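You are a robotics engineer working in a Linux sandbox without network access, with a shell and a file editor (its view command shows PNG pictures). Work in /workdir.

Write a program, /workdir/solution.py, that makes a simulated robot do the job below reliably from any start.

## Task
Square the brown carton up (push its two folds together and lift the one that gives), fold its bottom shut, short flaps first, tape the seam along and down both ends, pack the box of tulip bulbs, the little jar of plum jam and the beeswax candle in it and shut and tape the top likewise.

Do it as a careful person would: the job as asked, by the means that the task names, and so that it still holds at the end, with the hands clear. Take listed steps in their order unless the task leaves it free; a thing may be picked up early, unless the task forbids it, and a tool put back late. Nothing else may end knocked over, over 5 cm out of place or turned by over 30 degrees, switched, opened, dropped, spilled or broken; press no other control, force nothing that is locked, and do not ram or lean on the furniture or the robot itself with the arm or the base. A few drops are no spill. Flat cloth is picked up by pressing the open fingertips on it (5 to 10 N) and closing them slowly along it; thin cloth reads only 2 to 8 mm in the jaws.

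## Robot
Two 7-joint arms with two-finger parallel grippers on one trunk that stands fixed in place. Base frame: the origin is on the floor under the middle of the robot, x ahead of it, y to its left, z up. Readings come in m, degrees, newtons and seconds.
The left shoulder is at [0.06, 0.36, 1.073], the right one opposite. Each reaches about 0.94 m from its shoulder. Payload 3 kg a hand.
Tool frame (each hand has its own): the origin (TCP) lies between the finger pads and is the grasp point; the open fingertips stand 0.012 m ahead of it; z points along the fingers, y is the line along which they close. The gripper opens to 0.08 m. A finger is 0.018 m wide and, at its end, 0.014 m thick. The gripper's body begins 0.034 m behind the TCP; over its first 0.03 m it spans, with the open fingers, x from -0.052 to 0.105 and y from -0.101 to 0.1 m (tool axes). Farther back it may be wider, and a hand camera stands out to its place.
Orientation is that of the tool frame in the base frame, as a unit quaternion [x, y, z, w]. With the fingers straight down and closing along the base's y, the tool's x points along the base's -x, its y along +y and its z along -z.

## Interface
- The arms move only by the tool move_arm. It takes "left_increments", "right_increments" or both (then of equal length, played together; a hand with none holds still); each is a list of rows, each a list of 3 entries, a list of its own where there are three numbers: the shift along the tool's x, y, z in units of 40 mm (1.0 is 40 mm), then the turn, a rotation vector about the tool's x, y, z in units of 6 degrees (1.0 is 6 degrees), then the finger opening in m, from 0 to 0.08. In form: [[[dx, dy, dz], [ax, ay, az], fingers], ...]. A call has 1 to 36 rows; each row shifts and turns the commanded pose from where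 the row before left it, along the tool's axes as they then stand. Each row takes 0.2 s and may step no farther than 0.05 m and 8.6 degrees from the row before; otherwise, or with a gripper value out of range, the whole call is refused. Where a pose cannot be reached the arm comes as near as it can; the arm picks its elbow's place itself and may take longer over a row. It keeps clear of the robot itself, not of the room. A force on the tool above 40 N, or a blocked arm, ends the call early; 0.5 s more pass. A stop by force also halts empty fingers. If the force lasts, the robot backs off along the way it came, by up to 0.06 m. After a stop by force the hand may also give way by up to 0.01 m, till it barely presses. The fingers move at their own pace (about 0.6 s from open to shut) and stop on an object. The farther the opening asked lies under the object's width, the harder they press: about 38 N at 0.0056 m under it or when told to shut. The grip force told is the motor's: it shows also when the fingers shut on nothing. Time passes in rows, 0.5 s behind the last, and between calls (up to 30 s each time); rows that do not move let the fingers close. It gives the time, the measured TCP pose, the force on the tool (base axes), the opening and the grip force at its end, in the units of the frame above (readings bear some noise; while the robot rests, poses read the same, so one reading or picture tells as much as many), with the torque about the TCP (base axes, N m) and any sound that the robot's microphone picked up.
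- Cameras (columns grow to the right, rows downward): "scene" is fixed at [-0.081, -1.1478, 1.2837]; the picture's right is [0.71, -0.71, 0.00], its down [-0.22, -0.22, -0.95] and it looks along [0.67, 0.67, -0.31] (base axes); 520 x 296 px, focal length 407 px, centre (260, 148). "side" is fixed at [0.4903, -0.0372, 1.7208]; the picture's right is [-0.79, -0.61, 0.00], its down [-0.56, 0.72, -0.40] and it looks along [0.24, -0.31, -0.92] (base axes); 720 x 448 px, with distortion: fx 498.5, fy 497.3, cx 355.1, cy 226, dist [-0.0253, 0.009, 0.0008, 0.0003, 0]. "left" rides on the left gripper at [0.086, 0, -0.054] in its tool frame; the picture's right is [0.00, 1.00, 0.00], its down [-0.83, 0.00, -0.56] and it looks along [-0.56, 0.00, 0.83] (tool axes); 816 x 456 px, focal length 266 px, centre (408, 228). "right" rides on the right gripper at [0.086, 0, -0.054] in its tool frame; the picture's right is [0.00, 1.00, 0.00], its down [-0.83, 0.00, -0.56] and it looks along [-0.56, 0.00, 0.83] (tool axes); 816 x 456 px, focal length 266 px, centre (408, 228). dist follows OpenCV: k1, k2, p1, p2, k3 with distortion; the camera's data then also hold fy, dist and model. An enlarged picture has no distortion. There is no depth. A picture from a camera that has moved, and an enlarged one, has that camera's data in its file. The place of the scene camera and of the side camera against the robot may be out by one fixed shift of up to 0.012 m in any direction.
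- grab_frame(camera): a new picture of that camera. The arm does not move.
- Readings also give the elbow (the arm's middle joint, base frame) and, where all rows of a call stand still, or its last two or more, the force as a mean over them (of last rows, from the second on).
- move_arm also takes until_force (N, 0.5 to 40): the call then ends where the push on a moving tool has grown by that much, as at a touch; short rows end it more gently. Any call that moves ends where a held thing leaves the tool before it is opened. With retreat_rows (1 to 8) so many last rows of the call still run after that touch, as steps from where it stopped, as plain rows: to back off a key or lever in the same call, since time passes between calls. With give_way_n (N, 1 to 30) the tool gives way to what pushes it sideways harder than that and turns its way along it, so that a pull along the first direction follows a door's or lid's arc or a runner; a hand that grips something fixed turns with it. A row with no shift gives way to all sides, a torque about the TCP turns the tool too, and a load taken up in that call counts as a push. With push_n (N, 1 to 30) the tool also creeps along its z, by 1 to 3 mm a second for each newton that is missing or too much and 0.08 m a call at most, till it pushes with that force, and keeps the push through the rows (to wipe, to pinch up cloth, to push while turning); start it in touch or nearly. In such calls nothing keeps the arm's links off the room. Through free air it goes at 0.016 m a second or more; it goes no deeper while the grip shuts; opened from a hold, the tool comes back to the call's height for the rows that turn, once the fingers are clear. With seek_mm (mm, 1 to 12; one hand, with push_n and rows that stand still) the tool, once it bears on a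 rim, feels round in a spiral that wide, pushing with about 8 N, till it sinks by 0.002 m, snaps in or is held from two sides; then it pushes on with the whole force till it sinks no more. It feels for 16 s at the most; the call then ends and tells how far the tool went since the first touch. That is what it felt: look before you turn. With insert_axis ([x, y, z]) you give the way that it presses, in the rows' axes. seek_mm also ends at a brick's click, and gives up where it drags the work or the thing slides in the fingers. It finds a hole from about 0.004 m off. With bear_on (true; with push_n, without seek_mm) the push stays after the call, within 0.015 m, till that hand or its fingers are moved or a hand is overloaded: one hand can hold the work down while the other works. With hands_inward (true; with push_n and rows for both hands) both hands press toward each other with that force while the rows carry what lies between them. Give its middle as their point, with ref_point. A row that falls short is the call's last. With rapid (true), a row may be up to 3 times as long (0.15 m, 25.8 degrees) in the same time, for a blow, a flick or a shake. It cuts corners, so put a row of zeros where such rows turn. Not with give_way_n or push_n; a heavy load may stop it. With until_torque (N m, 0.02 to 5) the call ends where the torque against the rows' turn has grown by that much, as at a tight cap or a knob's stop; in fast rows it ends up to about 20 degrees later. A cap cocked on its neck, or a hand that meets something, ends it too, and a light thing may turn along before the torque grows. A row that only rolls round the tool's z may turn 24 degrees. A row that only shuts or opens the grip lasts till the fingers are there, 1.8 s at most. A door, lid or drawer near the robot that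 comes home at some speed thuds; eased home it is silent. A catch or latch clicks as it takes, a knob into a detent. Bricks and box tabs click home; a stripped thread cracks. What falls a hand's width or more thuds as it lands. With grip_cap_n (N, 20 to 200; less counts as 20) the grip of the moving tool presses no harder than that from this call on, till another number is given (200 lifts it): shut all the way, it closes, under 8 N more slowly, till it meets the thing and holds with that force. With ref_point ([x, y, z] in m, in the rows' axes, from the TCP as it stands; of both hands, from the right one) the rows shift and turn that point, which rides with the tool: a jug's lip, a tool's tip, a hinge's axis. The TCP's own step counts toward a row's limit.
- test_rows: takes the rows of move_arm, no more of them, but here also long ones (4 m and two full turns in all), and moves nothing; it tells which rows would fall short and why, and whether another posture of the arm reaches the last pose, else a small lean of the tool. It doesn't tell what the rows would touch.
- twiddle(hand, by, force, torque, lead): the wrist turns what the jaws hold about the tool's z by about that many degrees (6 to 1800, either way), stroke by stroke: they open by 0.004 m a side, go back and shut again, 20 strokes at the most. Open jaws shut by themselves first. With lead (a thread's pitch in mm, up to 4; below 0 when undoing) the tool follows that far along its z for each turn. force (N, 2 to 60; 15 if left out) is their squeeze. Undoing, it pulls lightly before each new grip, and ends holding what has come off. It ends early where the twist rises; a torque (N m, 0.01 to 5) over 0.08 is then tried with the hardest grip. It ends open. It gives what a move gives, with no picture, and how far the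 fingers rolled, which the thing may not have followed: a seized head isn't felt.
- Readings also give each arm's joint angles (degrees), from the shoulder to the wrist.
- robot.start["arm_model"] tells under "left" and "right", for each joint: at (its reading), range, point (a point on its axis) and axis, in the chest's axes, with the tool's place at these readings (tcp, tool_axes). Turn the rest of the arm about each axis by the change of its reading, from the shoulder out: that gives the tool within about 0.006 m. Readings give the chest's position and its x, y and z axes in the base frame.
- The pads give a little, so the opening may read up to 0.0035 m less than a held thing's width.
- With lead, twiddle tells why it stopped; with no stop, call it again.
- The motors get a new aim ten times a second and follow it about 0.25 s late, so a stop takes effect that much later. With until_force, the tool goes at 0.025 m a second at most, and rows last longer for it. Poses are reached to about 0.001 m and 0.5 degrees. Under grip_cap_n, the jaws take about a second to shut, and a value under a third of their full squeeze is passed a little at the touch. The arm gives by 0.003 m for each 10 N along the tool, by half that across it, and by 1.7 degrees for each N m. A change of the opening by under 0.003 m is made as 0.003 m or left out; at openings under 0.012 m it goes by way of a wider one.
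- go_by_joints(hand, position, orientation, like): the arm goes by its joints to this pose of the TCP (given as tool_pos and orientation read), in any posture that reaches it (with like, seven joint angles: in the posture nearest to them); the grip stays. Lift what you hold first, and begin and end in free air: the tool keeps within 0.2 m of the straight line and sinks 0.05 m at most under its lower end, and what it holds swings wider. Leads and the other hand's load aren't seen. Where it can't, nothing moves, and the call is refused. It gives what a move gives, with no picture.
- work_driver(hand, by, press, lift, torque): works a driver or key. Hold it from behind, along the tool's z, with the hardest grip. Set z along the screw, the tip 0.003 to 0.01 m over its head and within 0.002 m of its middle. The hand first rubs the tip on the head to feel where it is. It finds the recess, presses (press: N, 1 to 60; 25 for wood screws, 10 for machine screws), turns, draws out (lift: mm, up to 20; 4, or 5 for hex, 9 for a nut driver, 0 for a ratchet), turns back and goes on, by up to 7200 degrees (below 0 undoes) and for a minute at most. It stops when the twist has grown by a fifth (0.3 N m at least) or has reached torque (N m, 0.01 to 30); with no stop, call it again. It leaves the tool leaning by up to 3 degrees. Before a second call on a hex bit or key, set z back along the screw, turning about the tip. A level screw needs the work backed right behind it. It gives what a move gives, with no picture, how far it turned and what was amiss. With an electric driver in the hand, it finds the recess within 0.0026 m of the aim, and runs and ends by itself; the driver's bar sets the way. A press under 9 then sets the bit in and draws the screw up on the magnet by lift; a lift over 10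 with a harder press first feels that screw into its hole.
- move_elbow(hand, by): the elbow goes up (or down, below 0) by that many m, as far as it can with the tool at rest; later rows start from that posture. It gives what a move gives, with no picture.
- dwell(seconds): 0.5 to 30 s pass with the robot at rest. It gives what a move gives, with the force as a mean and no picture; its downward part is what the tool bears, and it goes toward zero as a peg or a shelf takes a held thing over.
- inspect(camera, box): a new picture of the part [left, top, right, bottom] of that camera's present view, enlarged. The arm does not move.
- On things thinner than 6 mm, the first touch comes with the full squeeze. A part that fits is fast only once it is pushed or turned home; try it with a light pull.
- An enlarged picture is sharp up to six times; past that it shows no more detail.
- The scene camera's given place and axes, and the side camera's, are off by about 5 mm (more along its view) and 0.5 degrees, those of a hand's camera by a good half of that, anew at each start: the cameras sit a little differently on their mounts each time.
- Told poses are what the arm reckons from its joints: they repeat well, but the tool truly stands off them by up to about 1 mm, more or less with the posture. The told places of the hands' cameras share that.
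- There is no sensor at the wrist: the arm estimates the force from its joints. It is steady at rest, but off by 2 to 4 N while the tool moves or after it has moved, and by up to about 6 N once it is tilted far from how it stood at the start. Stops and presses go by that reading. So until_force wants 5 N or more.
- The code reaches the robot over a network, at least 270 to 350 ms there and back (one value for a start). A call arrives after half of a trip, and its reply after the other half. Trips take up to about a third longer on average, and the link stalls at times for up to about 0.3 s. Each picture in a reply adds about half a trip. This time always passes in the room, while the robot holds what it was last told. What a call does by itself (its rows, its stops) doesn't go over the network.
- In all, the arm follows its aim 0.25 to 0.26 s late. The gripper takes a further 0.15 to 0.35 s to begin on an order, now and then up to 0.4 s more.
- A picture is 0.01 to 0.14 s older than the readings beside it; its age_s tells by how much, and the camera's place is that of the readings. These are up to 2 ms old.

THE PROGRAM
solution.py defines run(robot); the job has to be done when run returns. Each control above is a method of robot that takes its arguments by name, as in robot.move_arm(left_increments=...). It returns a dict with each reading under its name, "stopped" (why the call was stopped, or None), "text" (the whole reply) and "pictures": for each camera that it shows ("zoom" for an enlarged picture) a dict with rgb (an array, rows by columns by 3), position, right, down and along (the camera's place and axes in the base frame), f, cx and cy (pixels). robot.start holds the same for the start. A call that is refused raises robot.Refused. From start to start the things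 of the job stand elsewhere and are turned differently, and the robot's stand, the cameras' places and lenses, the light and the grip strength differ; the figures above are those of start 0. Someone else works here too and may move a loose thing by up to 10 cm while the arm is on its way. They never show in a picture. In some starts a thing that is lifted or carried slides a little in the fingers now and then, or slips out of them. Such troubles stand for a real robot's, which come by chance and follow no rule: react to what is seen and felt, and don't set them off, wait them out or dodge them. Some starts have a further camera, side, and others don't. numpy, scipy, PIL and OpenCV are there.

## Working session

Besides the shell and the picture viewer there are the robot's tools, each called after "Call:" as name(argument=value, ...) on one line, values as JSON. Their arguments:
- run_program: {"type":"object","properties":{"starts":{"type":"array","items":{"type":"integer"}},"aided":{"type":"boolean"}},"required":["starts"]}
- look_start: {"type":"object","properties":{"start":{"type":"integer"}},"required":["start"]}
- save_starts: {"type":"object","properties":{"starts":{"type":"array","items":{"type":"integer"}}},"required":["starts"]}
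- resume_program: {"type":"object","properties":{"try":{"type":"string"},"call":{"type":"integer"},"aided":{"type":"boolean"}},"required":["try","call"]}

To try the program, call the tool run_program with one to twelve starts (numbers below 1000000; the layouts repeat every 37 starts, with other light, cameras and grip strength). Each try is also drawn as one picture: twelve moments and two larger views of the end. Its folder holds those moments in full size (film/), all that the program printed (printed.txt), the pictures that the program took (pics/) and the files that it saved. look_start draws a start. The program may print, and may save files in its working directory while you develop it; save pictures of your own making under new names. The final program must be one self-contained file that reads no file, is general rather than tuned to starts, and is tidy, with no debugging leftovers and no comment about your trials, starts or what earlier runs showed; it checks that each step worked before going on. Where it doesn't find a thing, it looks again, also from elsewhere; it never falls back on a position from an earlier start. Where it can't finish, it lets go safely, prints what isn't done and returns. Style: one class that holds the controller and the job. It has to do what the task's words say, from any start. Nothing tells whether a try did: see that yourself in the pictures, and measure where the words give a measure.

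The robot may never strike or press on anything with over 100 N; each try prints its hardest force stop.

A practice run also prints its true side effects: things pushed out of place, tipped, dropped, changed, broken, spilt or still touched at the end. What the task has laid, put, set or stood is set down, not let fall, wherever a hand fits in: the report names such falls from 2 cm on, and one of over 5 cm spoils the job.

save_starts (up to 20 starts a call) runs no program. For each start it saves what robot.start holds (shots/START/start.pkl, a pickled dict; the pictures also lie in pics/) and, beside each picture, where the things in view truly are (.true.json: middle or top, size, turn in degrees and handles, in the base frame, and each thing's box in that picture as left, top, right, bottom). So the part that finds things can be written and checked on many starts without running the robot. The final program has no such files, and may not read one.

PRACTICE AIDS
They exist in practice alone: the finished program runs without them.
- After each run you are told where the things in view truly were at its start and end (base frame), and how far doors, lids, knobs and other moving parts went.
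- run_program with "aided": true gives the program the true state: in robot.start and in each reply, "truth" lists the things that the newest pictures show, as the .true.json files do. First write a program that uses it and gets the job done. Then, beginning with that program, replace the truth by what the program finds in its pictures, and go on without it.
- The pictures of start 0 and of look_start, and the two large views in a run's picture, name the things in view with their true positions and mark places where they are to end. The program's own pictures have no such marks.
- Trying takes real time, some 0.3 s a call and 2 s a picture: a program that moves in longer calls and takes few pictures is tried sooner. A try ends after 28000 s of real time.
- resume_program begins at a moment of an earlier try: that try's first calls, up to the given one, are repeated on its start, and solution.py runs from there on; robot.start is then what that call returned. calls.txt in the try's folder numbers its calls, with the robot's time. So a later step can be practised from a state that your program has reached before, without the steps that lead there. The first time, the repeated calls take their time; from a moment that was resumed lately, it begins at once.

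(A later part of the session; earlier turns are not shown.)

```bash
cd /workdir; sed -n 1,420p src/d_job.py
```

```text
    # ---------------------------------------------------------------- loose things

    def clearance(self, points, *skipped):
        """How far each point lies from the standing carton and from the loose things that are not skipped."""
        blocks = [(*place, self.shape(name)) for name, place in self.things.items() if name not in skipped]
        blocks += [(self.middle, self.yaw, (HALF_A, HALF_N, 0, self.rim + 0.05))] if self.rim else []
        return np.min([np.ones(points.shape[:-1])] + [block_distance(points, *block) for block in blocks], axis=0)

    def grasp_pose(self, name, foot, yaw, pitch=0, depth=0.0, gap=OPEN):
        """The hand on a thing, its camera toward `yaw` and raised by `pitch` degrees."""
        if name == GUN:
            return foot + turn(UP, yaw) @ GUN_GRIP, leaning(-heading(yaw), GUN_PITCH, -heading(yaw)), min(gap, 0.06)
        return by_tip(foot + UP * (self.shape(name)[3] - depth), leaning(-heading(yaw), pitch, heading(yaw)), gap)

    def ease(self, name, pose):
        """How hard the pose is for the right hand: strain of the arm and lack of room."""
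        room = self.clearance(pose[0] + hand_underside(pose[2]) @ pose[1].T, name).min()
        strain = self.posture("right", shifted(pose, UP * 0.15), [pose], forearm=(0,))[0]
        return strain + 150 * max(0.0, 0.012 - room) + 1000 * max(0.0, -room)

    def best_grasp(self, name, foot, yaw, pitches, depth):
        """How hard the easiest grasp of a thing is, with its twist against the thing and its pitch."""
        twists = [0] if name == GUN else [0, 180] if name == TULIPS or self.rolls[name] else range(0, 360, 30)
        return min((self.ease(name, self.grasp_pose(name, foot, yaw + twist, pitch, depth)) + 0.5 * (pitch != pitches[0]), twist, pitch)
                   for twist in twists for pitch in pitches)

    def reach_for(self, name, pose):
        """Brings the right hand down to pose(foot, yaw) of a thing, looking on the way. Returns whether it got there."""
        def over(height):
            return shifted(pose(*self.things[name]), UP * height)

        high, low = (0.16, 0.05) if name == GUN else (0.12, 0.04)
        self.travel(right=[over(high), over(0)])
        if self.find_thing(name) < 0.02:
            self.hover(right=over(low))
            if self.still_there(name) and not self.move(right=over(0), step=0.005, until_force=7):
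                return True
        self.rise(0.18, ["right"])
        return False

    def pick(self, name, pitches=(0,), depth=0.0):
        """Takes a thing with the right hand, at the first of the pitches if it can, and lifts it."""
        def pose(foot, yaw):
            return shifted(self.grasp_pose(name, foot, yaw + twist, pitch, depth), -heading(yaw) * 0.008 * (name == GUN))

        for _ in range(6):
            _, twist, pitch = self.best_grasp(name, *self.things[name], pitches, depth)
            if name == GUN and not self.gun_is_ready():
                break
            if self.reach_for(name, pose):
                if name == GUN:         # a finger is slid up to the roll, which then braces the grip
                    self.grip("right", HANDLE + 0.003)
                    self.move(right=shifted(self.aim["right"], heading(self.things[GUN][1]) * 0.014), step=0.003, settle=1)
                self.grip("right", 0.0, grip_cap_n=200 if name == GUN else 20)
                if -0.007 < self.gap("right") - (HANDLE if name == GUN else 2 * self.shape(name)[1]) < 0.003:
                    self.held, self.grasp = name, (name, pitch, depth)
                    self.homes.setdefault(name, self.things[name])
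                    self.move(right=shifted(self.aim["right"], UP * 0.085), step=0.02, slack=0.03)
                    return
                self.grip("right", 0.06 if name == GUN else OPEN)
                self.rise(0.18, ["right"])
        raise RuntimeError("could not take hold of the " + name)

    def set_down(self, pose):
        """Lowers what the right hand holds till it stands, and lets it go."""
        self.check_hold()
        self.hover(right=shifted(pose, UP * 0.03), step=0.025)
        self.move(right=shifted(pose, -UP * 0.003), step=0.004, until_force=6)
        self.check_hold()
        self.held = None
        self.grip("right", min(OPEN, self.gap("right") + 0.014))

    def check_hold(self):
        if self.gap("right") < 0.01:
            raise RuntimeError("the fingers have lost their hold")

    def stand_down(self, name, foot, yaw, pitch=0, depth=0.0):
        """Carries the held thing to a place on the table."""
        pose = self.grasp_pose(name, foot, yaw, pitch, depth, 0.0)
        self.travel(right=[shifted(pose, UP * 0.085), pose], pace=0.7)
        self.set_down(pose)
        self.things[name] = foot, yaw
        self.rise(0.18, ["right"])
        self.find_thing(name)

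    def free_spot(self, name, pitch, depth):
        """A place for a good outside the work area and off the flat carton's way there, from which it can be packed."""
        half_a, half_n, _, height = self.shape(name)
        ring = [(x * half_a, y * half_n, 0) for x, y in itertools.product((-1, 0, 1), repeat=2)]
        feet = np.array([(x, y, TABLE) for x in np.arange(0.54, 0.80, 0.01) for y in np.arange(-0.69, WORK_EDGE - height, 0.01)])
        options = []
        for yaw in range(0, 360, 45):
            rims = feet[:, None] + ring @ turn(UP, yaw).T
            room = np.min([self.clearance(rims, name).min(1), WORK_EDGE - height + 0.02 - rims[..., 1].max(1), rims[..., 0].min(1) - 0.52]
                          + [block_distance(rims, self.middle + (FLAT_PLACE - self.middle) * part, self.yaw, (0.17, 0.119, 0, 0.01)).min(1)
                             for part in np.linspace(0, 1, 5) if self.rim is None], axis=0)
            room = np.minimum(room, 0.035) - 0.04 * np.abs(feet[:, 0] - 0.68)
            for index in np.argsort(-room)[:20:4]:
                poses = (self.grasp_pose(name, feet[index], yaw, pitch, depth, 2 * half_n + 0.014),
                         self.grasp_pose(name, feet[index], yaw, *PACKING[name][4:]))
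                options.append((sum(self.ease(name, pose) for pose in poses) - 100 * room[index], feet[index], yaw))
        return min(options, key=lambda option: option[0])[1:]

    def put_aside(self, name):
        self.pick(name, (8, 28, -8), 0.02)
        self.stand_down(name, *self.free_spot(*self.grasp), *self.grasp[1:])

    def make_room(self):
        """Stands the goods aside that are where the carton is to be made up."""
        for name in (TULIPS, CANDLE, JAR):
            _, half_n, _, height = self.shape(name)
            if self.things[name][0][1] + half_n > WORK_EDGE - height:
                self.put_aside(name)

    # ---------------------------------------------------------------- a fallen gun

    def gun_is_ready(self):
        return not self.rolls[GUN] and self.ease(GUN, self.grasp_pose(GUN, *self.things[GUN])) < TOO_HARD

    def make_gun_ready(self):
        for _ in range(6):
            if self.gun_is_ready():
                return
            self.travel(left=self.rest_pose("left"))
            self.recover_gun()
            self.view_carton()

    def recover_gun(self):
        """Lays the gun on its plate again, or drags it into the open where the hand cannot get at it."""
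        roll = self.rolls[GUN]
        grasps = [partial(self.on_end, twist) for twist in (0, 180)] if roll == 180 else [
            partial(self.astride_roll, twist, lean) for twist in (0, 180) for lean in (0, -15, 15)]
        hardness, grasp = min(((self.ease(GUN, grasp(*self.things[GUN])), grasp) for grasp in grasps), key=lambda option: option[0])
        if roll == 0 or hardness > TOO_HARD:
            self.drag_gun()
        elif self.reach_for(GUN, grasp):
            (self.flip_gun if roll == 180 else self.tip_gun)(grasp)
        self.survey()

    def hub(self, foot, yaw):
        return thing_parts(GUN, self.rolls[GUN], np.r_[foot[:2], yaw])[2][0][0]

    def astride_roll(self, twist, lean, foot, yaw):
        return by_tip(self.hub(foot, yaw) + UP * 0.026, leaning(heading(yaw), lean, heading(yaw + twist)), OPEN)

    @staticmethod
    def on_end(twist, foot, yaw):
        return foot + turn(UP, yaw) @ GUN_END, frame(-UP, heading(yaw + twist)), 0.05

    def drag_gun(self):
        """Presses the fingertips on the gun's roll and draws it to the free spot beside the carton."""
        def over_roll(toward, lean, camera, foot, yaw):
            height = (0.0536 if self.rolls[GUN] % 180 else 0.028) + 0.009 * np.sin(np.radians(lean)) + 0.008
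            return by_tip(self.hub(foot, yaw) + UP * height, leaning(heading(toward), lean, heading(toward + camera)), 0.015)

        def way(toward, lean, camera):
            foot, yaw = self.things[GUN]
            twist, away = np.clip(wrap(-yaw, 180), -70, 70), TURN_PLACE + (0.03, -0.01, 0) - foot
            reach = min(1.0, 0.1 / np.linalg.norm(away)) if foot[1] < WORK_EDGE - 0.05 else 1.0
            return [over_roll(toward + twist * part, lean * (1 - part), camera, foot + away * part, yaw + twist * part)
                    for part in np.linspace(0, reach, 7)]

        choice = min(itertools.product((180, 225, 135), (15, 35), (0, 180)), key=lambda choice: sum(self.ease(GUN, pose) for pose in way(*choice)[::3]))
        if self.reach_for(GUN, partial(over_roll, *choice)):
            poses = way(*choice)
            self.move(right=shifted(poses[0], -UP * 0.02), step=0.003, until_force=7)
            sunk = self.aim["right"][0] - poses[0][0] - UP * 0.003
            self.move(right=[shifted(pose, sunk) for pose in poses], step=0.01, spin=4)

    def tip_gun(self, grasp):
        """Carries the gun that stands on its edge to the free spot and leans it over, so that it settles on its plate."""
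        def leant(yaw):
            way = heading(yaw + self.rolls[GUN])
            edge, tilt = TURN_PLACE + heading(-90) * 0.015 - way * 0.06, turn(np.cross(UP, way), 36)
            position, rotation, _ = grasp(edge - way * 0.025, yaw)
            return edge + tilt @ (position - edge), tilt @ rotation, 0.0

        yaw = min((0, 180), key=lambda yaw: self.ease(GUN, leant(yaw)))
        self.grip("right", 0.0, grip_cap_n=40)
        self.move(right=shifted(self.aim["right"], UP * 0.1), step=0.02, slack=0.05)
        self.travel(right=[shifted(leant(yaw), UP * 0.11), leant(yaw)], pace=0.6)
        self.set_down(leant(yaw))
        position, rotation, _ = self.aim["right"]
        self.move(right=(position - rotation[:, 2] * 0.05, rotation, OPEN), step=0.005)

    def flip_gun(self, grasp):
        """Lifts the gun that lies face down by its handle's end till it hangs, and lays it down the other way round."""
        def laying(angle):
            tilt = np.radians(angle)
            point = TURN_PLACE + GUN_END * (1, -1, 1.2) + GUN_LENGTH * np.array([1.15 * (1 - np.sin(tilt)), 0, np.cos(tilt)])
            return point, leaning(heading(180), np.interp(angle, [50, 85], [30, 0]), -heading(grasp.args[0])), 0.0

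        self.grip("right", 0.0, grip_cap_n=20)
        self.move(right=shifted(self.aim["right"], UP * (GUN_LENGTH + 0.04)), step=0.015, slack=0.05)
        if self.gap("right") > 0.01:
            self.travel(right=[shifted(laying(10), UP * 0.04), laying(90)], pace=0.5)
            self.move(right=[laying(angle) for angle in spaced(10, 90)], step=0.012, spin=4)
        self.grip("right", 0.05)

    # ---------------------------------------------------------------- squaring up

    @property
    def a(self):
        return heading(self.yaw)

    @property
    def n(self):
        return heading(self.yaw + 90)

    def approach(self, ways):
        """Travels over the carton and looks, till it is where the hands expect it. ways() gives their poses."""
        for _ in range(4):
            left, right = ways()
            self.travel(left, right)
            if self.find_carton(list(by_hand(left, right))) < 0.02:
                return
        raise RuntimeError("the carton is not where it was seen")

    def lay_flat(self):
        """Slides the flat carton to its place under the fingertips: with one hand till both reach it."""
        def hands(part, height):
            away, twist = FLAT_PLACE - self.middle, np.clip(wrap(FLAT_YAW - self.yaw), -50, 50)
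            tip = self.middle + away * part + UP * (0.0095 + height)
            if not both:
                return None, by_tip(tip, leaning(heading(180), 8, heading(180)), OPEN)
            reach = 0.12 / max(1.0, 1.2 * abs(heading(-90 - twist / 2) @ self.n))
            out = heading(90 + twist * (part - 0.5))
            return [by_tip(tip + out * reach * side, frame(-UP, out * side), 0.03) for side in (1, -1)]

        for _ in range(6):
            distance = np.linalg.norm(FLAT_PLACE - self.middle)
            if distance < 0.02 and abs(wrap(FLAT_YAW - self.yaw)) < 4:
                return
            both = distance < 0.05
            self.approach(lambda: together(hands(0, 0.14), hands(1, 0)))
            self.hover(*hands(0, 0.01))
            self.move(*hands(0, -0.005), step=0.004, settle=1)
            self.move(*together(*[hands(part, -0.005) for part in np.linspace(0, 1, 6)[1:]]), step=0.01, spin=3, settle=1)
            self.move(*together(hands(1, 0.03), hands(1, 0.12)), slack=0.05)
            self.rise(0.24, ["right"])
            self.middle, self.yaw = FLAT_PLACE, self.yaw + both * np.clip(wrap(FLAT_YAW - self.yaw), -50, 50)
            self.find_carton(["right"])
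        raise RuntimeError("the flat carton would not slide to its place")

    def push_folds(self, extra):
        """Pushes the two folds together and lifts the one that gives; the left hand stays at its fold."""
        def finger(fold, out, lean, height):
            tilt = np.radians(lean)
            return by_tip(fold + out * 0.009 * np.cos(tilt) + UP * (0.009 * abs(np.sin(tilt)) + height), leaning(out, lean, out), 0.0)

        def hands(angle, squeeze, height=0.0):
            a, swing = self.a, np.radians(angle)
            near = self.middle - a * (LONG_WALL + SHORT_WALL) / 2
            far = near + a * LONG_WALL + SHORT_WALL * (a * np.cos(swing) + UP * np.sin(swing))
            return (finger(near + a * squeeze, -a, np.interp(angle, [35, 75], [4, 30]), height + 0.0007),
                    finger(far - a * squeeze, a, np.interp(angle, [20, 45], [8, -8]), height - np.interp(angle, [25, 55], [0, 0.004])))

        start = self.wall if self.wall > 8 else 2
        self.approach(lambda: together(hands(start, -0.018, 0.12), hands(85, 0)))
        self.hover(*hands(start, -0.018, 0.012))
        self.move(*together(hands(start, -0.018), hands(start, 0.006)), step=0.004, settle=1)
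        if start < 15:
            self.move(*together(*[hands(angle, squeeze + extra) for angle, squeeze in ((6, 0.009), (10, 0.012), (15, 0.012))]),
                      step=0.003, settle=1)
        self.move(*together(*[hands(angle, np.interp(angle, [20, 30, 45, 75, 85], [0.010, 0.005, 0.0025, 0.0025, 0]))
                              for angle in spaced(max(start, 20), 85, 5)]), step=0.01, spin=3, settle=1)
        self.move(right=[hands(angle, 0.002 - 0.0005 * (85 - angle))[1] for angle in spaced(80, 40)], step=0.015)
        self.wall = max(start, 34)

    def corner_pose(self, angle, press):
        """The right fingertips astride the raised fold of the opened carton; they open with it."""
        a, gap, swing = self.a, np.interp(angle, [30, 70], [0.013, 0.024]), np.radians(angle)
        rotation = leaning(a, 90 - np.interp(angle, [60, 90, 120, 170], [35, 48, 62, 85]), -self.n)
        fold = self.middle + a * (LONG_WALL - SHORT_WALL) / 2 + UP * 0.0035 + SHORT_WALL * (a * np.cos(swing) + UP * np.sin(swing))
        inward = -a * np.cos(swing / 2) - UP * np.sin(swing / 2)
        depth = gap / 2 / np.tan(swing / 2) - 0.0035 / np.sin(swing / 2)
        return by_tip(fold + inward * (depth + press), rotation, gap)

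    def bend_square(self):
        """Bends the walls well past square, so that they spring back to square."""
        self.rise(0.2, ["right"])
        self.travel(right=[shifted(self.corner_pose(60, -0.10), UP * 0.04)] + [self.corner_pose(x, 0) for x in (45, 90, 135)])
        self.find_carton(["right"], bent=True)
        if self.wall < 22:
            raise RuntimeError("the flat carton did not open")
        self.move(right=(*self.corner_pose(self.wall, -0.02)[:2], 0.026), step=0.025)
        self.move(right=(*self.corner_pose(self.wall, 0.0)[:2], 0.026), step=0.008)
        self.grip("right", self.corner_pose(self.wall, 0.0)[2])
        self.move(right=self.corner_pose(self.wall, 0.008), step=0.004)
        stages = spaced(self.wall, 75, 15)
        for first, last in zip(stages, stages[1:]):     # the fingers follow only a few large changes, not many small ones
            gap = self.corner_pose(last, 0.0)[2]
            self.move(right=[(*self.corner_pose(angle, 0.008)[:2], gap) for angle in spaced(first, last, 5)[1:]], step=0.01, spin=3)
        angles, backing = spaced(78, 108, 5), self.aim["left"]
        self.move([shifted(backing, -self.a * 0.0013 * (angle - 76)) for angle in angles],
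                  [shifted(self.corner_pose(angle, 0.006), -UP * 0.002) for angle in angles], step=0.01, spin=3)
        self.move(left=[shifted(self.aim["left"], UP * up - self.a * back) for up, back in ((0.01, 0.03), (0.25, 0.04))], slack=0.05)
        angle = 125
        self.move(right=[self.corner_pose(x, 0.006) for x in spaced(110, angle, 5)], step=0.01, spin=3, settle=2)
        while angle < 140 and np.linalg.norm(self.force("right")) < 15:
            angle += 4
            self.move(right=self.corner_pose(angle, 0.006), step=0.005, settle=2)
        self.move(right=[self.corner_pose(x, 0.003 - 0.0006 * max(0, 110 - x)) for x in spaced(angle, 70)], step=0.015, spin=3)
        self.move(right=shifted(self.corner_pose(75, -0.11), UP * 0.05))
        self.wall = 87
        self.find_carton(HANDS, bent=True)

    def square_up(self):
        for extra in (0.0, 0.003, 0.005):
            if self.wall < 15:
                self.lay_flat()
            self.push_folds(extra)
            self.bend_square()
            if abs(self.wall - 90) < 15:
                return
        raise RuntimeError("the carton does not stay square")

    # ---------------------------------------------------------------- moving the carton

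    @staticmethod
    def clamp_pose(point, inward, toward, tilt, gap):
        """Fingertips flat on a wall at `point`, the fingers tilted `toward` a direction along it."""
        tilt = np.radians(tilt)
        rotation = frame(inward * np.cos(tilt) + toward * np.sin(tilt), -toward)
        return by_tip(point - inward * 0.009 * abs(np.sin(tilt)), rotation, gap)

    def carry(self, clamp, lift, squeeze, count=19):
        """Takes the carton between both hands along clamp(side, part, squeeze), part from 0 to 1."""
        def hands(part, press, height=0.0):
            return [shifted(clamp(side, part, press), UP * height) for side in (-1, 1)]

        parts = np.linspace(0, 1, count)
        self.travel(*together(hands(0, -0.05, 0.14), *[hands(part, 0, lift(part)) for part in parts[::3]]))
        self.hover(*together(hands(0, -0.04), hands(0, -0.012)))
        self.move(*hands(0, squeeze), step=0.004, settle=2)
        self.check_clamp()
        self.move(*hands(0, squeeze, lift(0)), step=0.01)
        self.move(*together(*[hands(part, squeeze, lift(part)) for part in parts[1:]]), step=0.02, spin=5, settle=1)
        self.check_clamp()
        self.move(*hands(1, squeeze, -0.001), step=0.004, settle=1)
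        self.move(*hands(1, -0.03), step=0.01)
        self.move(*hands(1, -0.06, 0.2), slack=0.05)

    def clamping(self):
        between = unit(self.pose("left")[0] - self.pose("right")[0])
        return (self.force("left") - self.force("right")) @ between / 2 > 3

    def check_clamp(self):
        if not self.clamping():
            raise RuntimeError("the carton is not between the hands")

    def stand_bottom_up(self):
        """Tips the squared tube onto its top flaps."""
        def clamp(side, part, squeeze):
            swing = np.radians(self.wall)
            start = self.middle + self.a * SHORT_WALL / 2 * (np.cos(swing) - 1) + UP * (0.003 + SHORT_WALL / 2 * np.sin(swing))
            a = heading(self.yaw + (STAND_YAW - self.yaw) * part)
            tipped = turn(a, -90 * part)
            point = start + (WORK_PLACE + UP * 0.118 - start) * part + tipped @ (UP + a / np.tan(swing)) * 0.02
            return self.clamp_pose(point + side * a * (HALF_A + CARD / 2 - squeeze), -side * a, tipped @ turn(a, 40) @ -UP, 10, 0.035)

        if self.rim is None:
            self.carry(clamp, lambda part: np.interp(part, [0, 1 / 3, 2 / 3, 1], [0.03, 0.06, 0.05, 0.02]), 0.004)
            self.stands(STAND_YAW, RIM_BOTTOM_UP)

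    def turn_over(self):
        """Turns the carton end over end onto its taped bottom."""
        def clamp(side, part, squeeze):
            start, n = self.middle + UP * 0.108, heading(self.yaw + (TAPE_YAW - self.yaw) * part + 90)
            point = start + (WORK_PLACE + UP * 0.063 - start) * part - side * n * (HALF_N + CARD / 2 - squeeze)
            return self.clamp_pose(point, side * n, turn(n, 180 * part) @ UP, np.interp(part, [0, 1 / 3, 2 / 3, 1], [-14, -6, 6, 14]), 0.05)

        if self.rim == RIM_BOTTOM_UP:
            self.carry(clamp, lambda part: np.interp(part, np.arange(7) / 6, [0.022, 0.075, 0.087, 0.085, 0.082, 0.07, 0.022]), 0.005)
            self.stands(TAPE_YAW, RIM_UPRIGHT)

    def stands(self, yaw, rim):
        """Looks at the carton that was just set down with its upper flaps standing."""
        self.middle, self.yaw, self.rim, self.wall = WORK_PLACE, yaw, rim, 90
        self.flaps = dict.fromkeys(FLAPS, 0.0)
        self.view_carton()

    def view_carton(self, bent=True):
        """Looks at the standing carton with both hands, from the two sides that they reach best."""
        out = self.n if self.yaw > -50 else -self.a
        self.rise(self.rim + 0.11)
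        self.travel(*[(self.middle + out * 0.13 * side + UP * (self.rim + 0.17), frame(-UP, out * side), OPEN) for side in (1, -1)])
        self.find_carton(HANDS, bent)

    def check_flaps(self, flaps, least, most=135):
        """Looks whether these flaps have stayed between these angles."""
        self.view_carton()
        if not all(least < self.flaps[flap] < most for flap in flaps):
            raise RuntimeError("a flap did not stay where it was bent")

    def in_place(self, leeway=1):
        return np.linalg.norm(WORK_PLACE - self.middle) < 0.011 * leeway and abs(TAPE_YAW - self.yaw) < 3.5 * leeway

    def put_straight(self):
        """Lifts the carton back to the taping place where the work has pushed it away."""
        def clamp(side, part, squeeze):
            n = heading(self.yaw + (TAPE_YAW - self.yaw) * part + 90)
            point = self.middle + (WORK_PLACE - self.middle) * part + UP * (self.rim - 0.035)
            return self.clamp_pose(point - side * n * (HALF_N + CARD / 2 - squeeze), side * n, -UP, 14, 0.05)

        for _ in range(2):
            if not self.in_place():
                self.carry(clamp, lambda part: 0.012, 0.005, 4)
                self.middle, self.yaw = WORK_PLACE, TAPE_YAW
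                self.view_carton()

    def swing_round(self):
        """Slides the open carton to the taping place by a standing long flap."""
        def pinch(part, gap, height=0.0):
            a, n = axes(self.yaw + (TAPE_YAW - self.yaw) * part)
            return self.middle + (WORK_PLACE - self.middle) * part - n * HALF_N + UP * (self.rim + 0.051 + height), frame(-UP, -a), gap

        for _ in range(3):
            if self.in_place(2):
```

```bash
cd /workdir; cat src/a_start.py src/c_vision.py
```

```text
class CartonPacker:
    """The controller and the job. A step that fails raises RuntimeError."""

    def __init__(self, robot):
        self.robot = robot
        self.state = robot.start
        self.arms = {hand: self.arm_model(hand) for hand in HANDS}
        self.aim = {hand: (*self.pose(hand), OPEN) for hand in HANDS}
        self.held = None                # what the right hand holds
        self.grasp = None, 0, 0.0       # what it took last, at what pitch and depth
        self.homes = {}                 # where each thing was first taken from
        self.things = {}                # name: (middle of its foot, yaw)
        self.rolls = dict.fromkeys(SHAPES, 0)   # how far a fall has rolled it over
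        self.packed = set()
        self.middle = self.yaw = None   # the carton's foot
        self.wall = 2.0                 # the angle between its walls
        self.rim = None                 # height of the upper long flaps' hinges
        self.flaps = {}                 # the upper flaps' angles by outward direction; inward is positive
        self.views = []                 # the newest views of the carton
        self.mount = {hand: (self.state["pictures"][hand]["position"] - self.pose(hand)[0]) @ self.pose(hand)[1] for hand in HANDS}

    # ---------------------------------------------------------------- looking

    def look(self, hand, fingers=False):
        """A view from the hand's camera, without its fingers and what they hold unless these are asked for."""
        position, rotation = self.pose(hand)
        hidden = [] if fingers else [finger_hull(side, self.gap(hand)) for side in (-1, 1)]
        if hand == "right" and self.held:
            hidden.append(np.array(list(itertools.product((-0.04, 0.04), (-0.027, 0.027), (-0.01, 0.05)))))
        return make_view(self.robot.grab_frame(camera=hand)["pictures"][hand], position + rotation @ self.mount[hand],
                         [position + points @ rotation.T for points in hidden])

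    def calibrate(self, hand):
        """Finds how the camera sits on the hand from where it sees the open fingers' pads."""
        view, (position, rotation) = self.look(hand, fingers=True), self.pose(hand)
        pads = position + np.vstack([np.stack([way[:-1], way[1:]], axis=1) for way in (PAD, PAD * [1, -1, 1])]) @ rotation.T

        def figure(shift, eye):
            return pads + shift, np.zeros((0, 4, 3))

        shifts = np.mgrid[-12:13, -12:13, -16:17].reshape(3, -1).T / 1000 @ view.axes.T
        scores = support(view, view.fine, outline(view, figure, np.zeros(3)) + shifts[:, None, None])[0]
        shift = snap([view], figure, shifts[scores.argmax()], np.full(3, 0.003), (3, 2, 2))
        found, length = rating([view], figure, shift)
        if found > 0.35 * length:
            self.mount[hand] = self.mount[hand] - shift @ rotation

    def shape(self, name):
        return shape_of(name, self.rolls[name])

    def fit_thing(self, name, views, feet, floor=0.0, hiding=()):
        """Looks for a loose thing near these feet, and where it was last seen. Returns (x, y, yaw, roll) or None."""
        fits = []
        for roll in GUN_RESTS if name == GUN else (0, 90):
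            figure = thing_figure(name, roll, floor, hiding)
            yaws = range(0, 360, 12) if name == GUN else [0]
            twists = range(-15, 16, 3) if name == GUN else range(0, PERIODS[name], 6) if roll or name == TULIPS else [0]
            boxes = [box for box, _ in thing_parts(name, roll, np.zeros(3), floor)[:2]]
            places = patches(views, TINTS[name], boxes, feet, yaws, 4 if len(feet) > 1000 else 2)
            if name == GUN:             # perhaps only its handle shows its colour, with the roll at either end
                for place in patches(views, TINTS[name], boxes[:1], feet, yaws, 1):
                    places += [place, place + np.r_[2 * (turn(UP, place[2]) @ boxes[0][0])[:2], 180]]
            places += circles(views, boxes[-1], feet, 2) if len(twists) == 1 else []
            guesses = [slide(views, figure, place, 0.027, twists, 1, 0.003)[0] for place in places]
            guesses = [(values, False) for values in guesses if all_in_view(views, thing_parts(name, roll, values, floor)[:2])]
            if name in self.things and roll == self.rolls[name]:
                guesses.append((np.r_[self.things[name][0][:2], self.things[name][1]], True))
            for values, known in guesses:
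                values = snap(views, figure, values, np.array([0.003, 0.003, 3]))
                found, length = rating(views, figure, values)
                edges = found / (length + 60)
                tint = tint_share(views, TINTS[name], filling([box for box, _ in thing_parts(name, roll, values, floor)[:2]]))
                shows = edges > (0.22 if known else 0.28) and tint > 0.1 or known and edges > 0.36
                if shows and np.linalg.norm(feet[:, :2] - values[:2], axis=1).min() < 0.015:
                    fits.append((edges + 0.3 * tint - 0.05 * (roll != self.rolls[name]), (*values, roll), edges, tint))
        self.fits = fits
        return max(fits)[1] if fits else None

    def note_thing(self, name, fit):
        """Takes over a fit, with the yaw that is nearest to the known one. Returns how much that changed."""
        foot, yaw, roll = np.r_[fit[:2], TABLE], fit[2], fit[3]
        known_foot, known_yaw = self.things.get(name, (foot, yaw))
        twist = wrap(yaw - known_yaw, PERIODS[name]) * (roll > 0 or name in (GUN, TULIPS))
        change = np.linalg.norm(foot - known_foot) + abs(twist) / 1000 + (roll != self.rolls[name])
        self.things[name], self.rolls[name] = (foot, known_yaw + twist), roll
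        return change

    def free_table(self, *missing):
        """The places on the table where the missing things could stand."""
        return TABLE_TOP[self.clearance(TABLE_TOP, *missing) > 0.005]

    def fit_near(self, name):
        feet = self.free_table(name)
        return self.fit_thing(name, [self.look("right")], feet[np.linalg.norm(feet - self.things[name][0], axis=1) < 0.13])

    def find_thing(self, name):
        """Looks at a thing from the right hand. Returns how far it is from where it was expected."""
        fit = self.fit_near(name)
        if fit is None:
            raise RuntimeError(f"the {name} is not where it was seen")
        return self.note_thing(name, fit)

    def still_there(self, name):
        fit = self.fit_near(name)
        return fit is not None and np.linalg.norm(self.things[name][0][:2] - fit[:2]) < 0.015

    def carton_figure(self, values, eye):
        boxes = carton_boxes(values, self.rim)
        return box_lines(boxes), boxes

    def carton_values(self):
        return np.r_[self.middle[:2], self.yaw, self.wall, [self.flaps[flap] for flap in FLAPS if self.rim]]

    def fit_carton(self, views, guesses, bent):
        """Fits the carton, the first guess being the likeliest; if it was `bent`, all its angles are tried. Returns whether it is there."""
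        def refined(values):
            if bent and self.rim is None:
                values = scan(views, self.carton_figure, values, 3, np.arange(2, 110, 3))
            for flap in range(4 if bent and self.rim else 0):
                values = scan(views, self.carton_figure, values, 4 + flap, np.arange(-126, 91, 4), slice(12 * flap, 12 * flap + 12))
            return snap(views, self.carton_figure, values, np.array([0.003, 0.003, 2, 2, 8, 8, 8, 8])[:len(values)])

        fits = [refined(guess) for guess in guesses]
        found, length = np.transpose([rating(views, self.carton_figure, values) for values in fits])
        best = np.argmax(found - CHANCE * length + 0.02 * length[0] * (np.arange(len(fits)) == 0))
        self.fits = best, fits, found / (length + 1), length
        if found[best] < 0.2 * length[best] + 100:
            return False
        values = fits[best]
        self.middle, self.yaw, self.wall = np.r_[values[:2], TABLE], values[2], values[3]
        self.flaps = dict(zip(FLAPS, values[4:]))
        return True

    def find_carton(self, hands, bent=False):
        """Looks at the carton from these hands. Returns how far it is from where it was expected."""
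        self.views, known = [self.look(hand) for hand in hands], self.carton_values()
        if not self.fit_carton(self.views, [known] + slide(self.views, self.carton_figure, known, 0.11, range(-27, 28, 3), 2, 0.008), bent):
            raise RuntimeError("the carton is not where it was seen")
        return np.linalg.norm(self.middle[:2] - known[:2])

    def find_lying(self, views):
        """Searches the whole table for the carton that does not stand yet."""
        flat = np.vstack([UP * (TABLE + CARD), np.diag([(LONG_WALL + SHORT_WALL) / 2, WALL_HEIGHT / 2 + FLAP, CARD])])
        places = patches(views, CARD_TINT, [flat], TABLE_TOP[::3], range(-180, 0, 12), 2)
        guesses = [np.r_[x, y, yaw + twist, 2] for x, y, yaw in places for twist in (0, 180)]
        guesses = guesses if self.middle is None else [self.carton_values()] + guesses
        return self.fit_carton(views, [slide(views, self.carton_figure, guess, 0.06, range(-18, 19, 3), 1, 0.006)[0] for guess in guesses], True)

    def find_all(self, views, missing):
        """Returns those of the missing things that these views do not show."""
        for name in list(missing):
            if name == CARTON:
                found = self.find_lying(views)
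            else:
                found = self.fit_thing(name, views, self.free_table(*missing))
                if found:
                    self.note_thing(name, found)
            missing = [other for other in missing if other != name or not found]
        return missing

    def survey(self):
        """Looks the table over, from further places as long as something is missing."""
        missing = [name for name in (GUN, TULIPS, CANDLE, JAR) if name not in self.packed] + [CARTON] * (self.rim is None)
        self.rise(0.3)
        for x, left_y, right_y, pitch in ((0.55, -0.03, -0.52, 0), (0.70, -0.08, -0.42, -20), (0.62, 0.10, -0.64, 12)):
            self.travel(*[(np.array([x, y, TABLE + 0.33]), leaning(heading(0), pitch, heading(180)), OPEN) for y in (left_y, right_y)])
            if self.middle is None:
                for hand in HANDS:
                    self.calibrate(hand)
            missing = self.find_all([self.look(hand) for hand in HANDS], missing)
            if not missing:
                break
        self.travel(left=self.rest_pose("left"))
        for name in set(missing) & set(self.things):
            self.travel(right=(self.things[name][0] + (-0.03, 0, 0.2), frame(-UP, heading(180)), OPEN))
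            missing = self.find_all([self.look("right")], missing)
        if missing == [self.grasp[0]] and self.in_carton(missing[0]):
            self.stow(missing.pop())
        if missing:
            raise RuntimeError("could not find the " + " and the ".join(missing))

    def in_carton(self, name):
        """Whether a good that slipped from the fingers lies in the open carton."""
        if self.rim != RIM_UPRIGHT or name == GUN:
            return False
        self.view_carton()
        feet = TABLE_TOP[block_distance(TABLE_TOP, self.middle, self.yaw, (HALF_A - 0.02, HALF_N - 0.02, 0, 1)) < 0]
        return self.fit_thing(name, self.views, feet, FLOOR, carton_boxes(self.carton_values(), self.rim)) is not None

    def tape_shares(self, views):
        """How well the tape's two edges show on each half of the seam and down each end."""
        top, shares = self.middle + UP * (self.rim + CARD), []
        boxes = carton_boxes(self.carton_values(), self.rim)[4:8]
        for out in (self.a, -self.a):
            corner = top + out * (HALF_A + CARD)
            for way in ([top, top + out * (HALF_A - 0.005)], [corner - UP * 0.012, corner - UP * 0.036]):
                lines = np.array([np.add(way, self.n * side * TAPE / 2) for side in (1, -1)])
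                shifts = np.outer(np.arange(-0.018, 0.0181, 0.0005), self.n)[:, None, None]
                found, length = sum(support(view, view.fine, cut(lines, seen_pieces(view.eye, lines, boxes)) + shifts) for view in views)
                shares.append((found / (length + 1)).max())
        return shares
```

```bash
cd /workdir; sed -n 420,801p src/d_job.py
```

```text
            if self.in_place(2):
                return
            self.travel(left=self.rest_pose("left"))
            self.approach(lambda: (None, [pinch(0, 0.04, 0.09), pinch(1, 0.04)]))
            self.move(right=[pinch(0, 0.04, 0.05), pinch(0, 0.04)], step=0.02)
            self.grip("right", 0.0, grip_cap_n=20)
            self.move(right=[pinch(part, 0.0, 0.001) for part in np.linspace(0, 1, 7)[1:]], step=0.015, spin=5)
            self.grip("right", 0.04)
            self.middle, self.yaw = WORK_PLACE, TAPE_YAW
            self.view_carton()
        raise RuntimeError("the carton would not slide to the taping place")

    # ---------------------------------------------------------------- flaps

    def flap_frame(self, flap, angle):
        """The middle of the flap's hinge, the direction to its free edge and its outer face's normal."""
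        out, fold = heading(self.yaw + flap), np.radians(angle)
        reach, height = (HALF_N, self.rim) if flap % 180 else (HALF_A, self.rim - SHORT_DROP)
        return self.middle + out * reach + UP * height, UP * np.cos(fold) - out * np.sin(fold), out * np.cos(fold) + UP * np.sin(fold)

    def on_flap(self, flap, angle, side, rotation, radius, clear=0.0):
        """Where a fingertip touches the flap's outer (side 1) or inner (side -1) face."""
        hinge, along, face = self.flap_frame(flap, angle)
        x, y, z = rotation.T
        face, point = face * side, hinge + along * radius
        if z @ face > 0:                # the flap's edge bears on the finger's flank
            face, point = unit(face - z * (z @ face)), hinge + along * FLAP + z * (FLAP - radius)
        return point + face * (CARD / 2 + clear + 0.009 * abs(face @ x) + 0.007 * abs(face @ y))

    def both_fingers(self, flap, angle, side, lean, clear=0.0, radius=0.056, gap=0.04, roll=0):
        """Both fingertips side by side on a flap, the camera outward; `roll` leans the wrist along the hinge."""
        out = heading(self.yaw + flap)
        rotation = turn(out, roll) @ leaning(out, lean, out)
        return by_tip(self.on_flap(flap, angle, side, rotation, radius, clear), rotation, gap)

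    def sweep(self, flaps, pose, last):
        """Moves two opposite flaps at once, so that the pushes cancel. pose(flap, angle, clear)."""
        def hands(angle, clear=0.0, height=0.0):
            return [shifted(pose(flap, angle, clear), UP * height) for flap in flaps]

        first = (min if last > 0 else max)(self.flaps[flap] for flap in flaps)
        angles, back = spaced(first, last), spaced(last, 0.45 * last)
        self.rise(self.rim + 0.13)
        self.approach(lambda: together(hands(first, 0.013, 0.09), *[hands(angle) for angle in angles[::3]]))
        self.move(*together(hands(first, 0.013, 0.05), hands(first, 0.013)), step=0.025)
        self.move(*together(*map(hands, angles)), step=0.012, settle=2)
        self.move(*together(*map(hands, back), hands(back[-1], 0.01, 0.03)), step=0.015)
        self.flaps.update(dict.fromkeys(flaps, 0.5 * last))

    def fold_bottom_shorts(self):
        """Folds the short flaps in deep, the hands passing between the standing long flaps."""
        def pose(flap, angle, clear):
            out = heading(self.yaw + flap)
            rotation = leaning(out, 15, -self.n)
            tip = self.on_flap(flap, angle, 1, rotation, np.interp(angle, [45, 90, 135], [0.05, 0.042, 0.045]), clear)
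            return by_tip(tip + rotation[:, 1] * np.sign(rotation[:, 1] @ out) * (OPEN / 2 + 0.007), rotation, OPEN)

        self.sweep((180, 0), pose, 135)
        self.check_flaps((0, 180), 40)

    def spread_top(self):
        """Bends the top flaps outward, so that a hand can reach down into the carton."""
        self.sweep((90, 270), lambda flap, angle, clear: self.both_fingers(flap, angle, -1, 20, clear), -115)
        self.sweep((180, 0), lambda flap, angle, clear: self.both_fingers(
            flap, angle, -1, 12 if flap else 3, clear, gap=0.0, roll=np.interp(angle, [-100, -40], [10, 18])), -110)
        self.check_flaps(FLAPS, -135, -35)

    def fold_top_shorts(self):
        def pose(flap, angle, clear):
            lean = np.interp(angle, [-60, 60], [10, 28] if flap else [-5, 18])
            return self.both_fingers(flap, angle, 1, lean, clear, np.interp(angle, [0, 45, 90], [0.057, 0.055, 0.04]), 0.0, 15)

        self.sweep((180, 0), pose, 106)
        self.check_flaps((0, 180), 20)

    def hold_shorts(self):
        """The left hand catches the near short flap with one finger, follows it in and so gets the other over the far one."""
        def pose(along, height, roll):
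            rotation = turn(self.n, -roll) @ leaning(self.n, 5, self.n)
            near_finger = self.middle - self.a * along + self.n * 0.047 + UP * (self.rim - SHORT_DROP + CARD / 2 + height)
            return by_tip(near_finger + rotation[:, 1] * np.sign(rotation[:, 1] @ self.a) * (OPEN / 2 + 0.007), rotation, OPEN)

        def on_edge(angle, height=0.0):
            return pose(HALF_A + 0.002 - FLAP * np.sin(np.radians(angle)), FLAP * np.cos(np.radians(angle)) + height, 15)

        self.approach(lambda: ([on_edge(40, 0.07), pose(0.047, 0, 0)], self.folding(270, min(self.flaps[270], 10), 0.03, 0.06)))
        start = min(self.flaps[180], 60)
        self.move(left=on_edge(start, 0.012), step=0.02)
        self.move(left=[on_edge(angle) for angle in spaced(start, start + 20, 5)] + [pose(0.047, -0.003, 0)], step=0.006, spin=3, settle=2)

    def folding(self, flap, angle, clear=0.0, height=0.0):
        """Both fingertips on a long flap that is being folded in."""
        out = heading(self.yaw + flap)
        if self.flaps[flap] < -15:
            pose = self.both_fingers(flap, angle, 1, np.interp(angle, [-50, 30], [10, 28]), clear,
                                     np.interp(angle, [0, 45, 90], [0.057, 0.055, 0.037]), 0.02)
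        else:                           # pressed on its edge, a standing flap folds without tipping the carton
            hinge, along, face = self.flap_frame(flap, angle)
            rotation = leaning(out, 28, out)
            tip = hinge + along * np.interp(angle, [0, 45, 60, 90], [0.069, 0.067, 0.06, 0.037])
            pose = by_tip(tip + face * np.interp(angle, [45, 90], [0.0015, 0.004]) - rotation[:, 2] * clear, rotation, 0.02)
        return shifted(pose, -self.a * 0.025 * (out @ self.n) + UP * (height - np.interp(angle, [80, 90], [0, 0.005])))

    def fold_longs(self):
        """Creases the long flaps down; the left hand holds the short flaps till the first long one lies on them."""
        def fold(hand, flap):
            start = min(self.flaps[flap], 10)
            self.travel(**{hand: [self.folding(flap, start, 0.03, 0.06), self.folding(flap, 90)]})
            self.move(**{hand: self.folding(flap, start, 0.016)}, step=0.02)
            self.move(**{hand: [self.folding(flap, angle) for angle in spaced(start, 90)]}, step=0.007, settle=2)
            self.check_shut(hand)

        self.hold_shorts()
        fold("right", 270)
        self.move(left=[shifted(self.aim["left"], UP * up + self.n * out) for up, out in ((0.11, 0), (0.13, 0.06))], step=0.025)
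        fold("left", 90)
        self.move(*[[shifted(self.aim[hand], UP * up + self.n * out * side) for up, out in ((0.03, 0.005), (0.06, 0.02), (0.11, 0.05))]
                    for hand, side in zip(HANDS, (1, -1))], step=0.015)
        self.flaps = {0: 88.0, 180: 88.0, 90: 40.0, 270: 40.0}
        self.check_flaps((90, 270), 15)

    def hold_longs(self):
        """The left hand presses both long flaps shut at their near end, a finger on each."""
        def across(angle, height=0.0):
            hinge, along, face = self.flap_frame(90, angle)
            touch = hinge + along * 0.052 + face * CARD / 2 - self.middle
            tip = self.middle - self.a * 0.065 + UP * (touch[2] + 0.002 + height)
            return by_tip(tip, leaning(-self.a, 12, -self.a), min(OPEN, 2 * np.linalg.norm(touch[:2])))

        self.approach(lambda: ([across(30, 0.09), across(90)], self.rest_pose("right")))
        self.hover(left=across(30, 0.025))
        self.move(left=[across(angle) for angle in spaced(30, 90)] + [across(90, -0.006)], step=0.005, settle=2)
        self.check_shut("left")

    def check_shut(self, hand):
        """The hand must bear on a flap that lies level."""
        position, rotation = self.pose(hand)
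        height = (position + rotation[:, 2] * TIP)[2] - 0.009 * abs(rotation[2, 0]) - TABLE - self.rim
        if self.force(hand)[2] < 4 or not -0.003 < height < 0.008:
            raise RuntimeError("a long flap did not fold flat")

    # ---------------------------------------------------------------- tape

    def gun_pose(self, along, height, lean):
        """The roller's axle at `along` on the seam and `height` over the top; the handle leans on by `lean`."""
        rotation = frame(self.n, UP * np.cos(np.radians(lean)) - self.a * np.sin(np.radians(lean)))
        return self.middle - self.a * along + UP * (self.rim + CARD + height) - rotation @ ROLLER, turn(rotation[:, 1], -GUN_PITCH) @ rotation, 0.0

    def roll(self, *points, **options):
        self.move(right=[self.gun_pose(*point) for point in points], **options)
        if not -0.004 < self.gap("right") - HANDLE < 0.001:
            raise RuntimeError("the tape gun is not fast in the fingers")

    def press_roller(self, start, way, lean, force):
        """Feels from `start` (along, height) in the direction `way` till the roller presses with that force."""
        def load():
            return np.r_[self.force("right"), np.divide(self.state["right_torque"], 0.13)]

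        point, push = np.array(start), UP * way[1] - self.a * way[0]
        self.hover(right=self.gun_pose(*point, lean), step=0.01, spin=5)
        self.roll((*point, lean), settle=6)
        lever = self.middle - self.a * point[0] + UP * (self.rim + point[1]) - self.aim["right"][0]
        per_newton = np.r_[push, np.cross(lever, push) / 0.13]
        free, gap, felt = load(), self.gap("right"), -3.0
        for _ in range(10):
            point += np.multiply(way, 0.0005 * (force + 1.5 - felt))
            self.roll((*point, lean), step=0.003, settle=5)
            felt = max(0.0, (free - load()) @ per_newton / (per_newton @ per_newton))
            if felt > force or self.gap("right") > gap + (0.0005 if felt > 4 else 0.0009):
                return point
        raise RuntimeError("the roller did not meet the carton")

    def steepest(self, side, leans):
        """The first of these leans at which the arm reaches along that end. Steep, the grip bears the most."""
        for lean in leans:
            way = [(0.1, 0.02), (0.128, 0.02), (0.128, -TAIL), (0.11, -TAIL), (0.11, 0.01)]
            if self.in_reach("right", [self.gun_pose(side * along, height, lean + side * 2) for along, height in way]):
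                return lean
        raise RuntimeError("the carton's ends are out of the tape gun's reach")

    def start_tape(self, clear):
        """Lays the tape up the far end and on to the flaps. Returns the height at which the roller presses on them."""
        lean = self.steepest(-1, range(-42, -20, 2))
        self.roll((-clear, 0.03, lean), step=0.02, spin=5)
        along = self.press_roller((-clear, -TAIL), (1, 0), lean, 5.5)[0]
        self.roll((along, -0.008, lean), (along - 0.002, 0.006, lean), (along + 0.004, 0.017, lean), step=0.004)
        height = self.press_roller((-0.096, 0.018), (0, -1), 5, 5.5)[1]
        self.roll((-0.05, height, 0), step=0.005, settle=1)
        return height

    def end_tape(self, clear, height):
        """Lays the tape to the end of the seam and down the near end, and cuts it there."""
        self.roll((0.0, height, 10), (0.05, height, 20), (0.095, height, 30), step=0.008, settle=1)
        lean = self.steepest(1, range(76, 55, -3))
        self.roll((0.102, height, 35), (0.112, height - 0.001, 45), (clear - 0.002, 0.002, lean - 10), (clear, -0.008, lean), step=0.003, spin=5)
        along = self.press_roller((clear, -0.018), (-1, 0), lean, 5.5)[0]
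        for press in (0.0007, 0.0017, 0.0027):
            self.roll((along - press, -TAIL, lean), step=0.004, settle=2)
            if self.heard("rip"):       # tape comes off the roll only while it sticks
                break
            self.roll((along - press - 0.001, -0.018, lean), step=0.008)
        self.roll((along + 0.001, -TAIL, 55), (along + 0.002, -TAIL, CUTTING_LEAN), step=0.015, spin=4, settle=2)
        lean = CUTTING_LEAN
        while not self.heard("snap") and lean > CUTTING_LEAN - 9:
            lean -= 3
            self.roll((along + 0.002, -TAIL, lean), settle=2)
        self.roll((0.16, -TAIL, lean), step=0.008)
        self.roll((0.165, 0.05, CUTTING_LEAN), step=0.02)

    def lay_tape(self):
        """One strip over the seam and both ends, while the left hand holds the flaps and so the carton."""
        def beside_seam(height):
            return by_tip(self.middle + self.n * 0.058 + UP * (self.rim + CARD + 0.005 + height), leaning(self.n, 32, self.n), OPEN)

        clear = HALF_A + CARD / 2 + ROLLER_RADIUS + 0.008
        self.hold_longs()
        self.take_gun()
        way = self.gun_way(0)[1:] + [self.gun_pose(-0.14, 0.04, -25)]
        self.travel(right=way + [self.gun_pose(0, 0, 10), self.gun_pose(0.11, -TAIL, 60)], pace=0.6)
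        self.hover(right=way[1:], step=0.025, spin=6)
        height = self.start_tape(clear)
        lifted = shifted(self.aim["left"], UP * 0.07 - self.a * 0.02)
        self.move(left=lifted, step=0.015)
        self.move(left=shifted(lifted, self.n * 0.15))
        self.travel(left=[shifted(beside_seam(0.06), self.n * 0.07), beside_seam(0)])
        self.move(left=beside_seam(0.01), step=0.02)
        for depth in (0.007, 0.009, 0.011):     # firmly, or the roller would push the carton away
            self.move(left=beside_seam(-depth), step=0.004, settle=3)
            if self.force("left")[2] > 14:
                break
        self.end_tape(clear, height)
        self.flaps = dict.fromkeys(FLAPS, 90.0)
        self.leave_carton()

    def take_gun(self):
        """Picks the gun up. One that lies askew or beside the carton is lifted clear of it and turned right over its home."""
        self.pick(GUN)
        foot, yaw = self.things[GUN]
        if abs(wrap(yaw - self.homes[GUN][1])) > 30 or foot[1] > TURN_PLACE[1] + 0.04:
            self.rise(self.rim + 0.1, ["right"])
            self.move(right=shifted(self.aim["right"], heading(-90) * max(0.0, foot[1] - WORK_EDGE + 0.08)), step=0.025, slack=0.1)
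            self.travel(right=self.gun_way(0)[:2], pace=0.6)

    def gun_way(self, lean):
        """The gun's way from its home to beside the carton, low over the table: level at first, then turning nose down."""
        level = [shifted(self.grasp_pose(GUN, *place, gap=0.0), UP * 0.085) for place in (self.homes[GUN], (TURN_PLACE, 0))]
        return level + [shifted(self.gun_pose(-0.12, 0.04, lean), -self.n * 0.19)]

    def leave_carton(self):
        """Takes the left hand off the carton, carries the gun home and eases the right arm."""
        self.move(left=[shifted(self.aim["left"], UP * up + self.n * out) for up, out in ((0.05, 0.02), (0.12, 0.2))], slack=0.05)
        self.hover(right=self.gun_way(CUTTING_LEAN)[::-1], step=0.025, spin=6, slack=0.03)
        self.stand_down(GUN, *self.homes[GUN])
        self.state = self.robot.move_elbow(hand="right", by=0.3)
        joints = self.posture("right", self.aim["right"])[1]
        if np.abs(joints - self.joints("right")).max() > np.radians(30):
            self.by_joints("right", self.aim["right"], joints)

    def taped(self):
        """Looks whether there is tape along the seam and down both ends."""
        self.flaps = dict.fromkeys(FLAPS, 90.0)
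        self.view_carton(bent=False)
        self.travel(left=self.rest_pose("left"))
        for side in (1, -1):
            self.travel(right=(self.middle + self.a * 0.14 * side + UP * (self.rim + 0.1), frame(-UP, self.a * side), OPEN))
            self.views.append(self.look("right"))
        return min(self.tape_shares(self.views)) > 0.5

    def tape(self):
        if min(self.flaps[90], self.flaps[270]) < 60 or not self.taped():
            self.make_gun_ready()
            self.put_straight()
            self.lay_tape()
            if not self.taped():
                raise RuntimeError("the tape does not cover the seam and both ends")

    def return_gun(self):
        """Sees to it that the gun lies where it was first taken from."""
        (foot, yaw), (home, home_yaw) = self.things[GUN], self.homes[GUN]
        if np.linalg.norm(foot - home) > 0.025 or abs(wrap(yaw - home_yaw)) > 15 or self.rolls[GUN]:
            self.make_gun_ready()
            self.take_gun()
            self.stand_down(GUN, home, home_yaw)

    # ---------------------------------------------------------------- packing

    def pack(self, name):
        along, across, bearing, roll, pitch, depth = PACKING[name]

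        def inside(height):
            half_n = self.shape(name)[1]
            inward = np.sign(along) * max(0.0, half_n - SHAPES[name][1])
            foot = self.middle + self.a * (along - inward) + self.n * across + UP * (FLOOR + half_n * abs(np.sin(np.radians(roll))))
            position, rotation, _ = self.grasp_pose(name, np.zeros(3), self.yaw + bearing, pitch, depth)
            tilt = turn(heading(self.yaw + bearing), roll)
            return foot + tilt @ position + UP * height, tilt @ rotation, 0.0

        if name in self.packed:
            return
        self.travel(left=(self.middle + self.n * 0.26 + UP * 0.24, leaning(self.n, 10, self.n), OPEN))
        if self.best_grasp(name, *self.things[name], [pitch], depth)[0] > 1.8:
            self.put_aside(name)
        self.pick(name, [pitch], depth)
        self.rise(0.21, ["right"])
        self.travel(right=[inside(0.16), inside(0)], pace=0.6)
        self.find_carton(HANDS)
        self.hover(right=inside(0.15))
        self.set_down(inside(0))
        self.move(right=shifted(self.aim["right"], UP * 0.05), step=0.01)
        self.stow(name)
        self.view_carton()

    def stow(self, name):
        self.packed.add(name)
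        del self.things[name]

    # ---------------------------------------------------------------- the job

    def steps(self):
        """The job in its order, each step with what it is called."""
        return [("find the things", self.survey),
                ("clear the work area", self.make_room),
                ("square the carton up", self.square_up),
                ("stand it bottom up", self.stand_bottom_up),
                ("fold the short bottom flaps", self.fold_bottom_shorts),
                ("slide it to the taping place", self.swing_round),
                ("fold the long bottom flaps", self.fold_longs),
                ("tape the bottom", self.tape),
                ("put the tape gun aside", self.return_gun),
                ("turn the carton over", self.turn_over),
                ("spread the top flaps", self.spread_top),
                *[("pack the " + name, lambda name=name: self.pack(name)) for name in PACKING],
                ("fold the short top flaps", self.fold_top_shorts),
                ("fold the long top flaps", self.fold_longs),
                ("tape the top", self.tape),
                ("put the tape gun back", self.return_gun)]

    def let_go(self):
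        """Sets down whatever is held and takes the hands away; the left one holds the carton till last."""
        self.take_stock(HANDS)
        self.grip("right", self.aim["right"][2], settle=4)
        if self.gap("right") < 0.01:
            self.held = None
        if self.held is None:
            if self.clamping() and abs(self.aim["right"][1][2, 2]) < 0.5:
                self.move(*[shifted(self.aim[hand], -UP * 0.1) for hand in HANDS], step=0.005, slack=0.1, until_force=5)
            self.move(*[(position - rotation[:, 2] * 0.025, rotation, max(gap, 0.04))
                        for position, rotation, gap in map(self.aim.get, HANDS)], step=0.01, slack=0.1)
        if self.held == GUN and self.aim["right"][1][2, 2] > -0.5:
            self.move(right=shifted(self.aim["right"], UP * 0.12), step=0.015, slack=0.1)
            self.leave_carton()
        self.rise(0.3)
        if self.held:
            self.travel(left=self.rest_pose("left"))
            self.stand_down(self.held, *self.things[self.held], *self.grasp[1:])

    def attempt(self, name, step):
        """Does a step. After trouble it lets go, looks at everything anew and tries again."""
        for again in range(6):
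            try:
                if again:
                    self.let_go()
                    if self.rim:
                        self.view_carton()
                    self.survey()
                step()
                return True
            except (RuntimeError, self.robot.Refused) as trouble:
                print(f"Trying to {name}: {trouble}")
        return False

    def work(self):
        steps = self.steps()
        while steps and self.attempt(*steps[0]):
            steps.pop(0)
        try:
            if steps:
                print("Not done: " + ", ".join(name for name, _ in steps))
                self.let_go()
            self.travel(*map(self.rest_pose, HANDS))
        except (RuntimeError, self.robot.Refused) as trouble:
            print(f"Taking the hands away: {trouble}")
```

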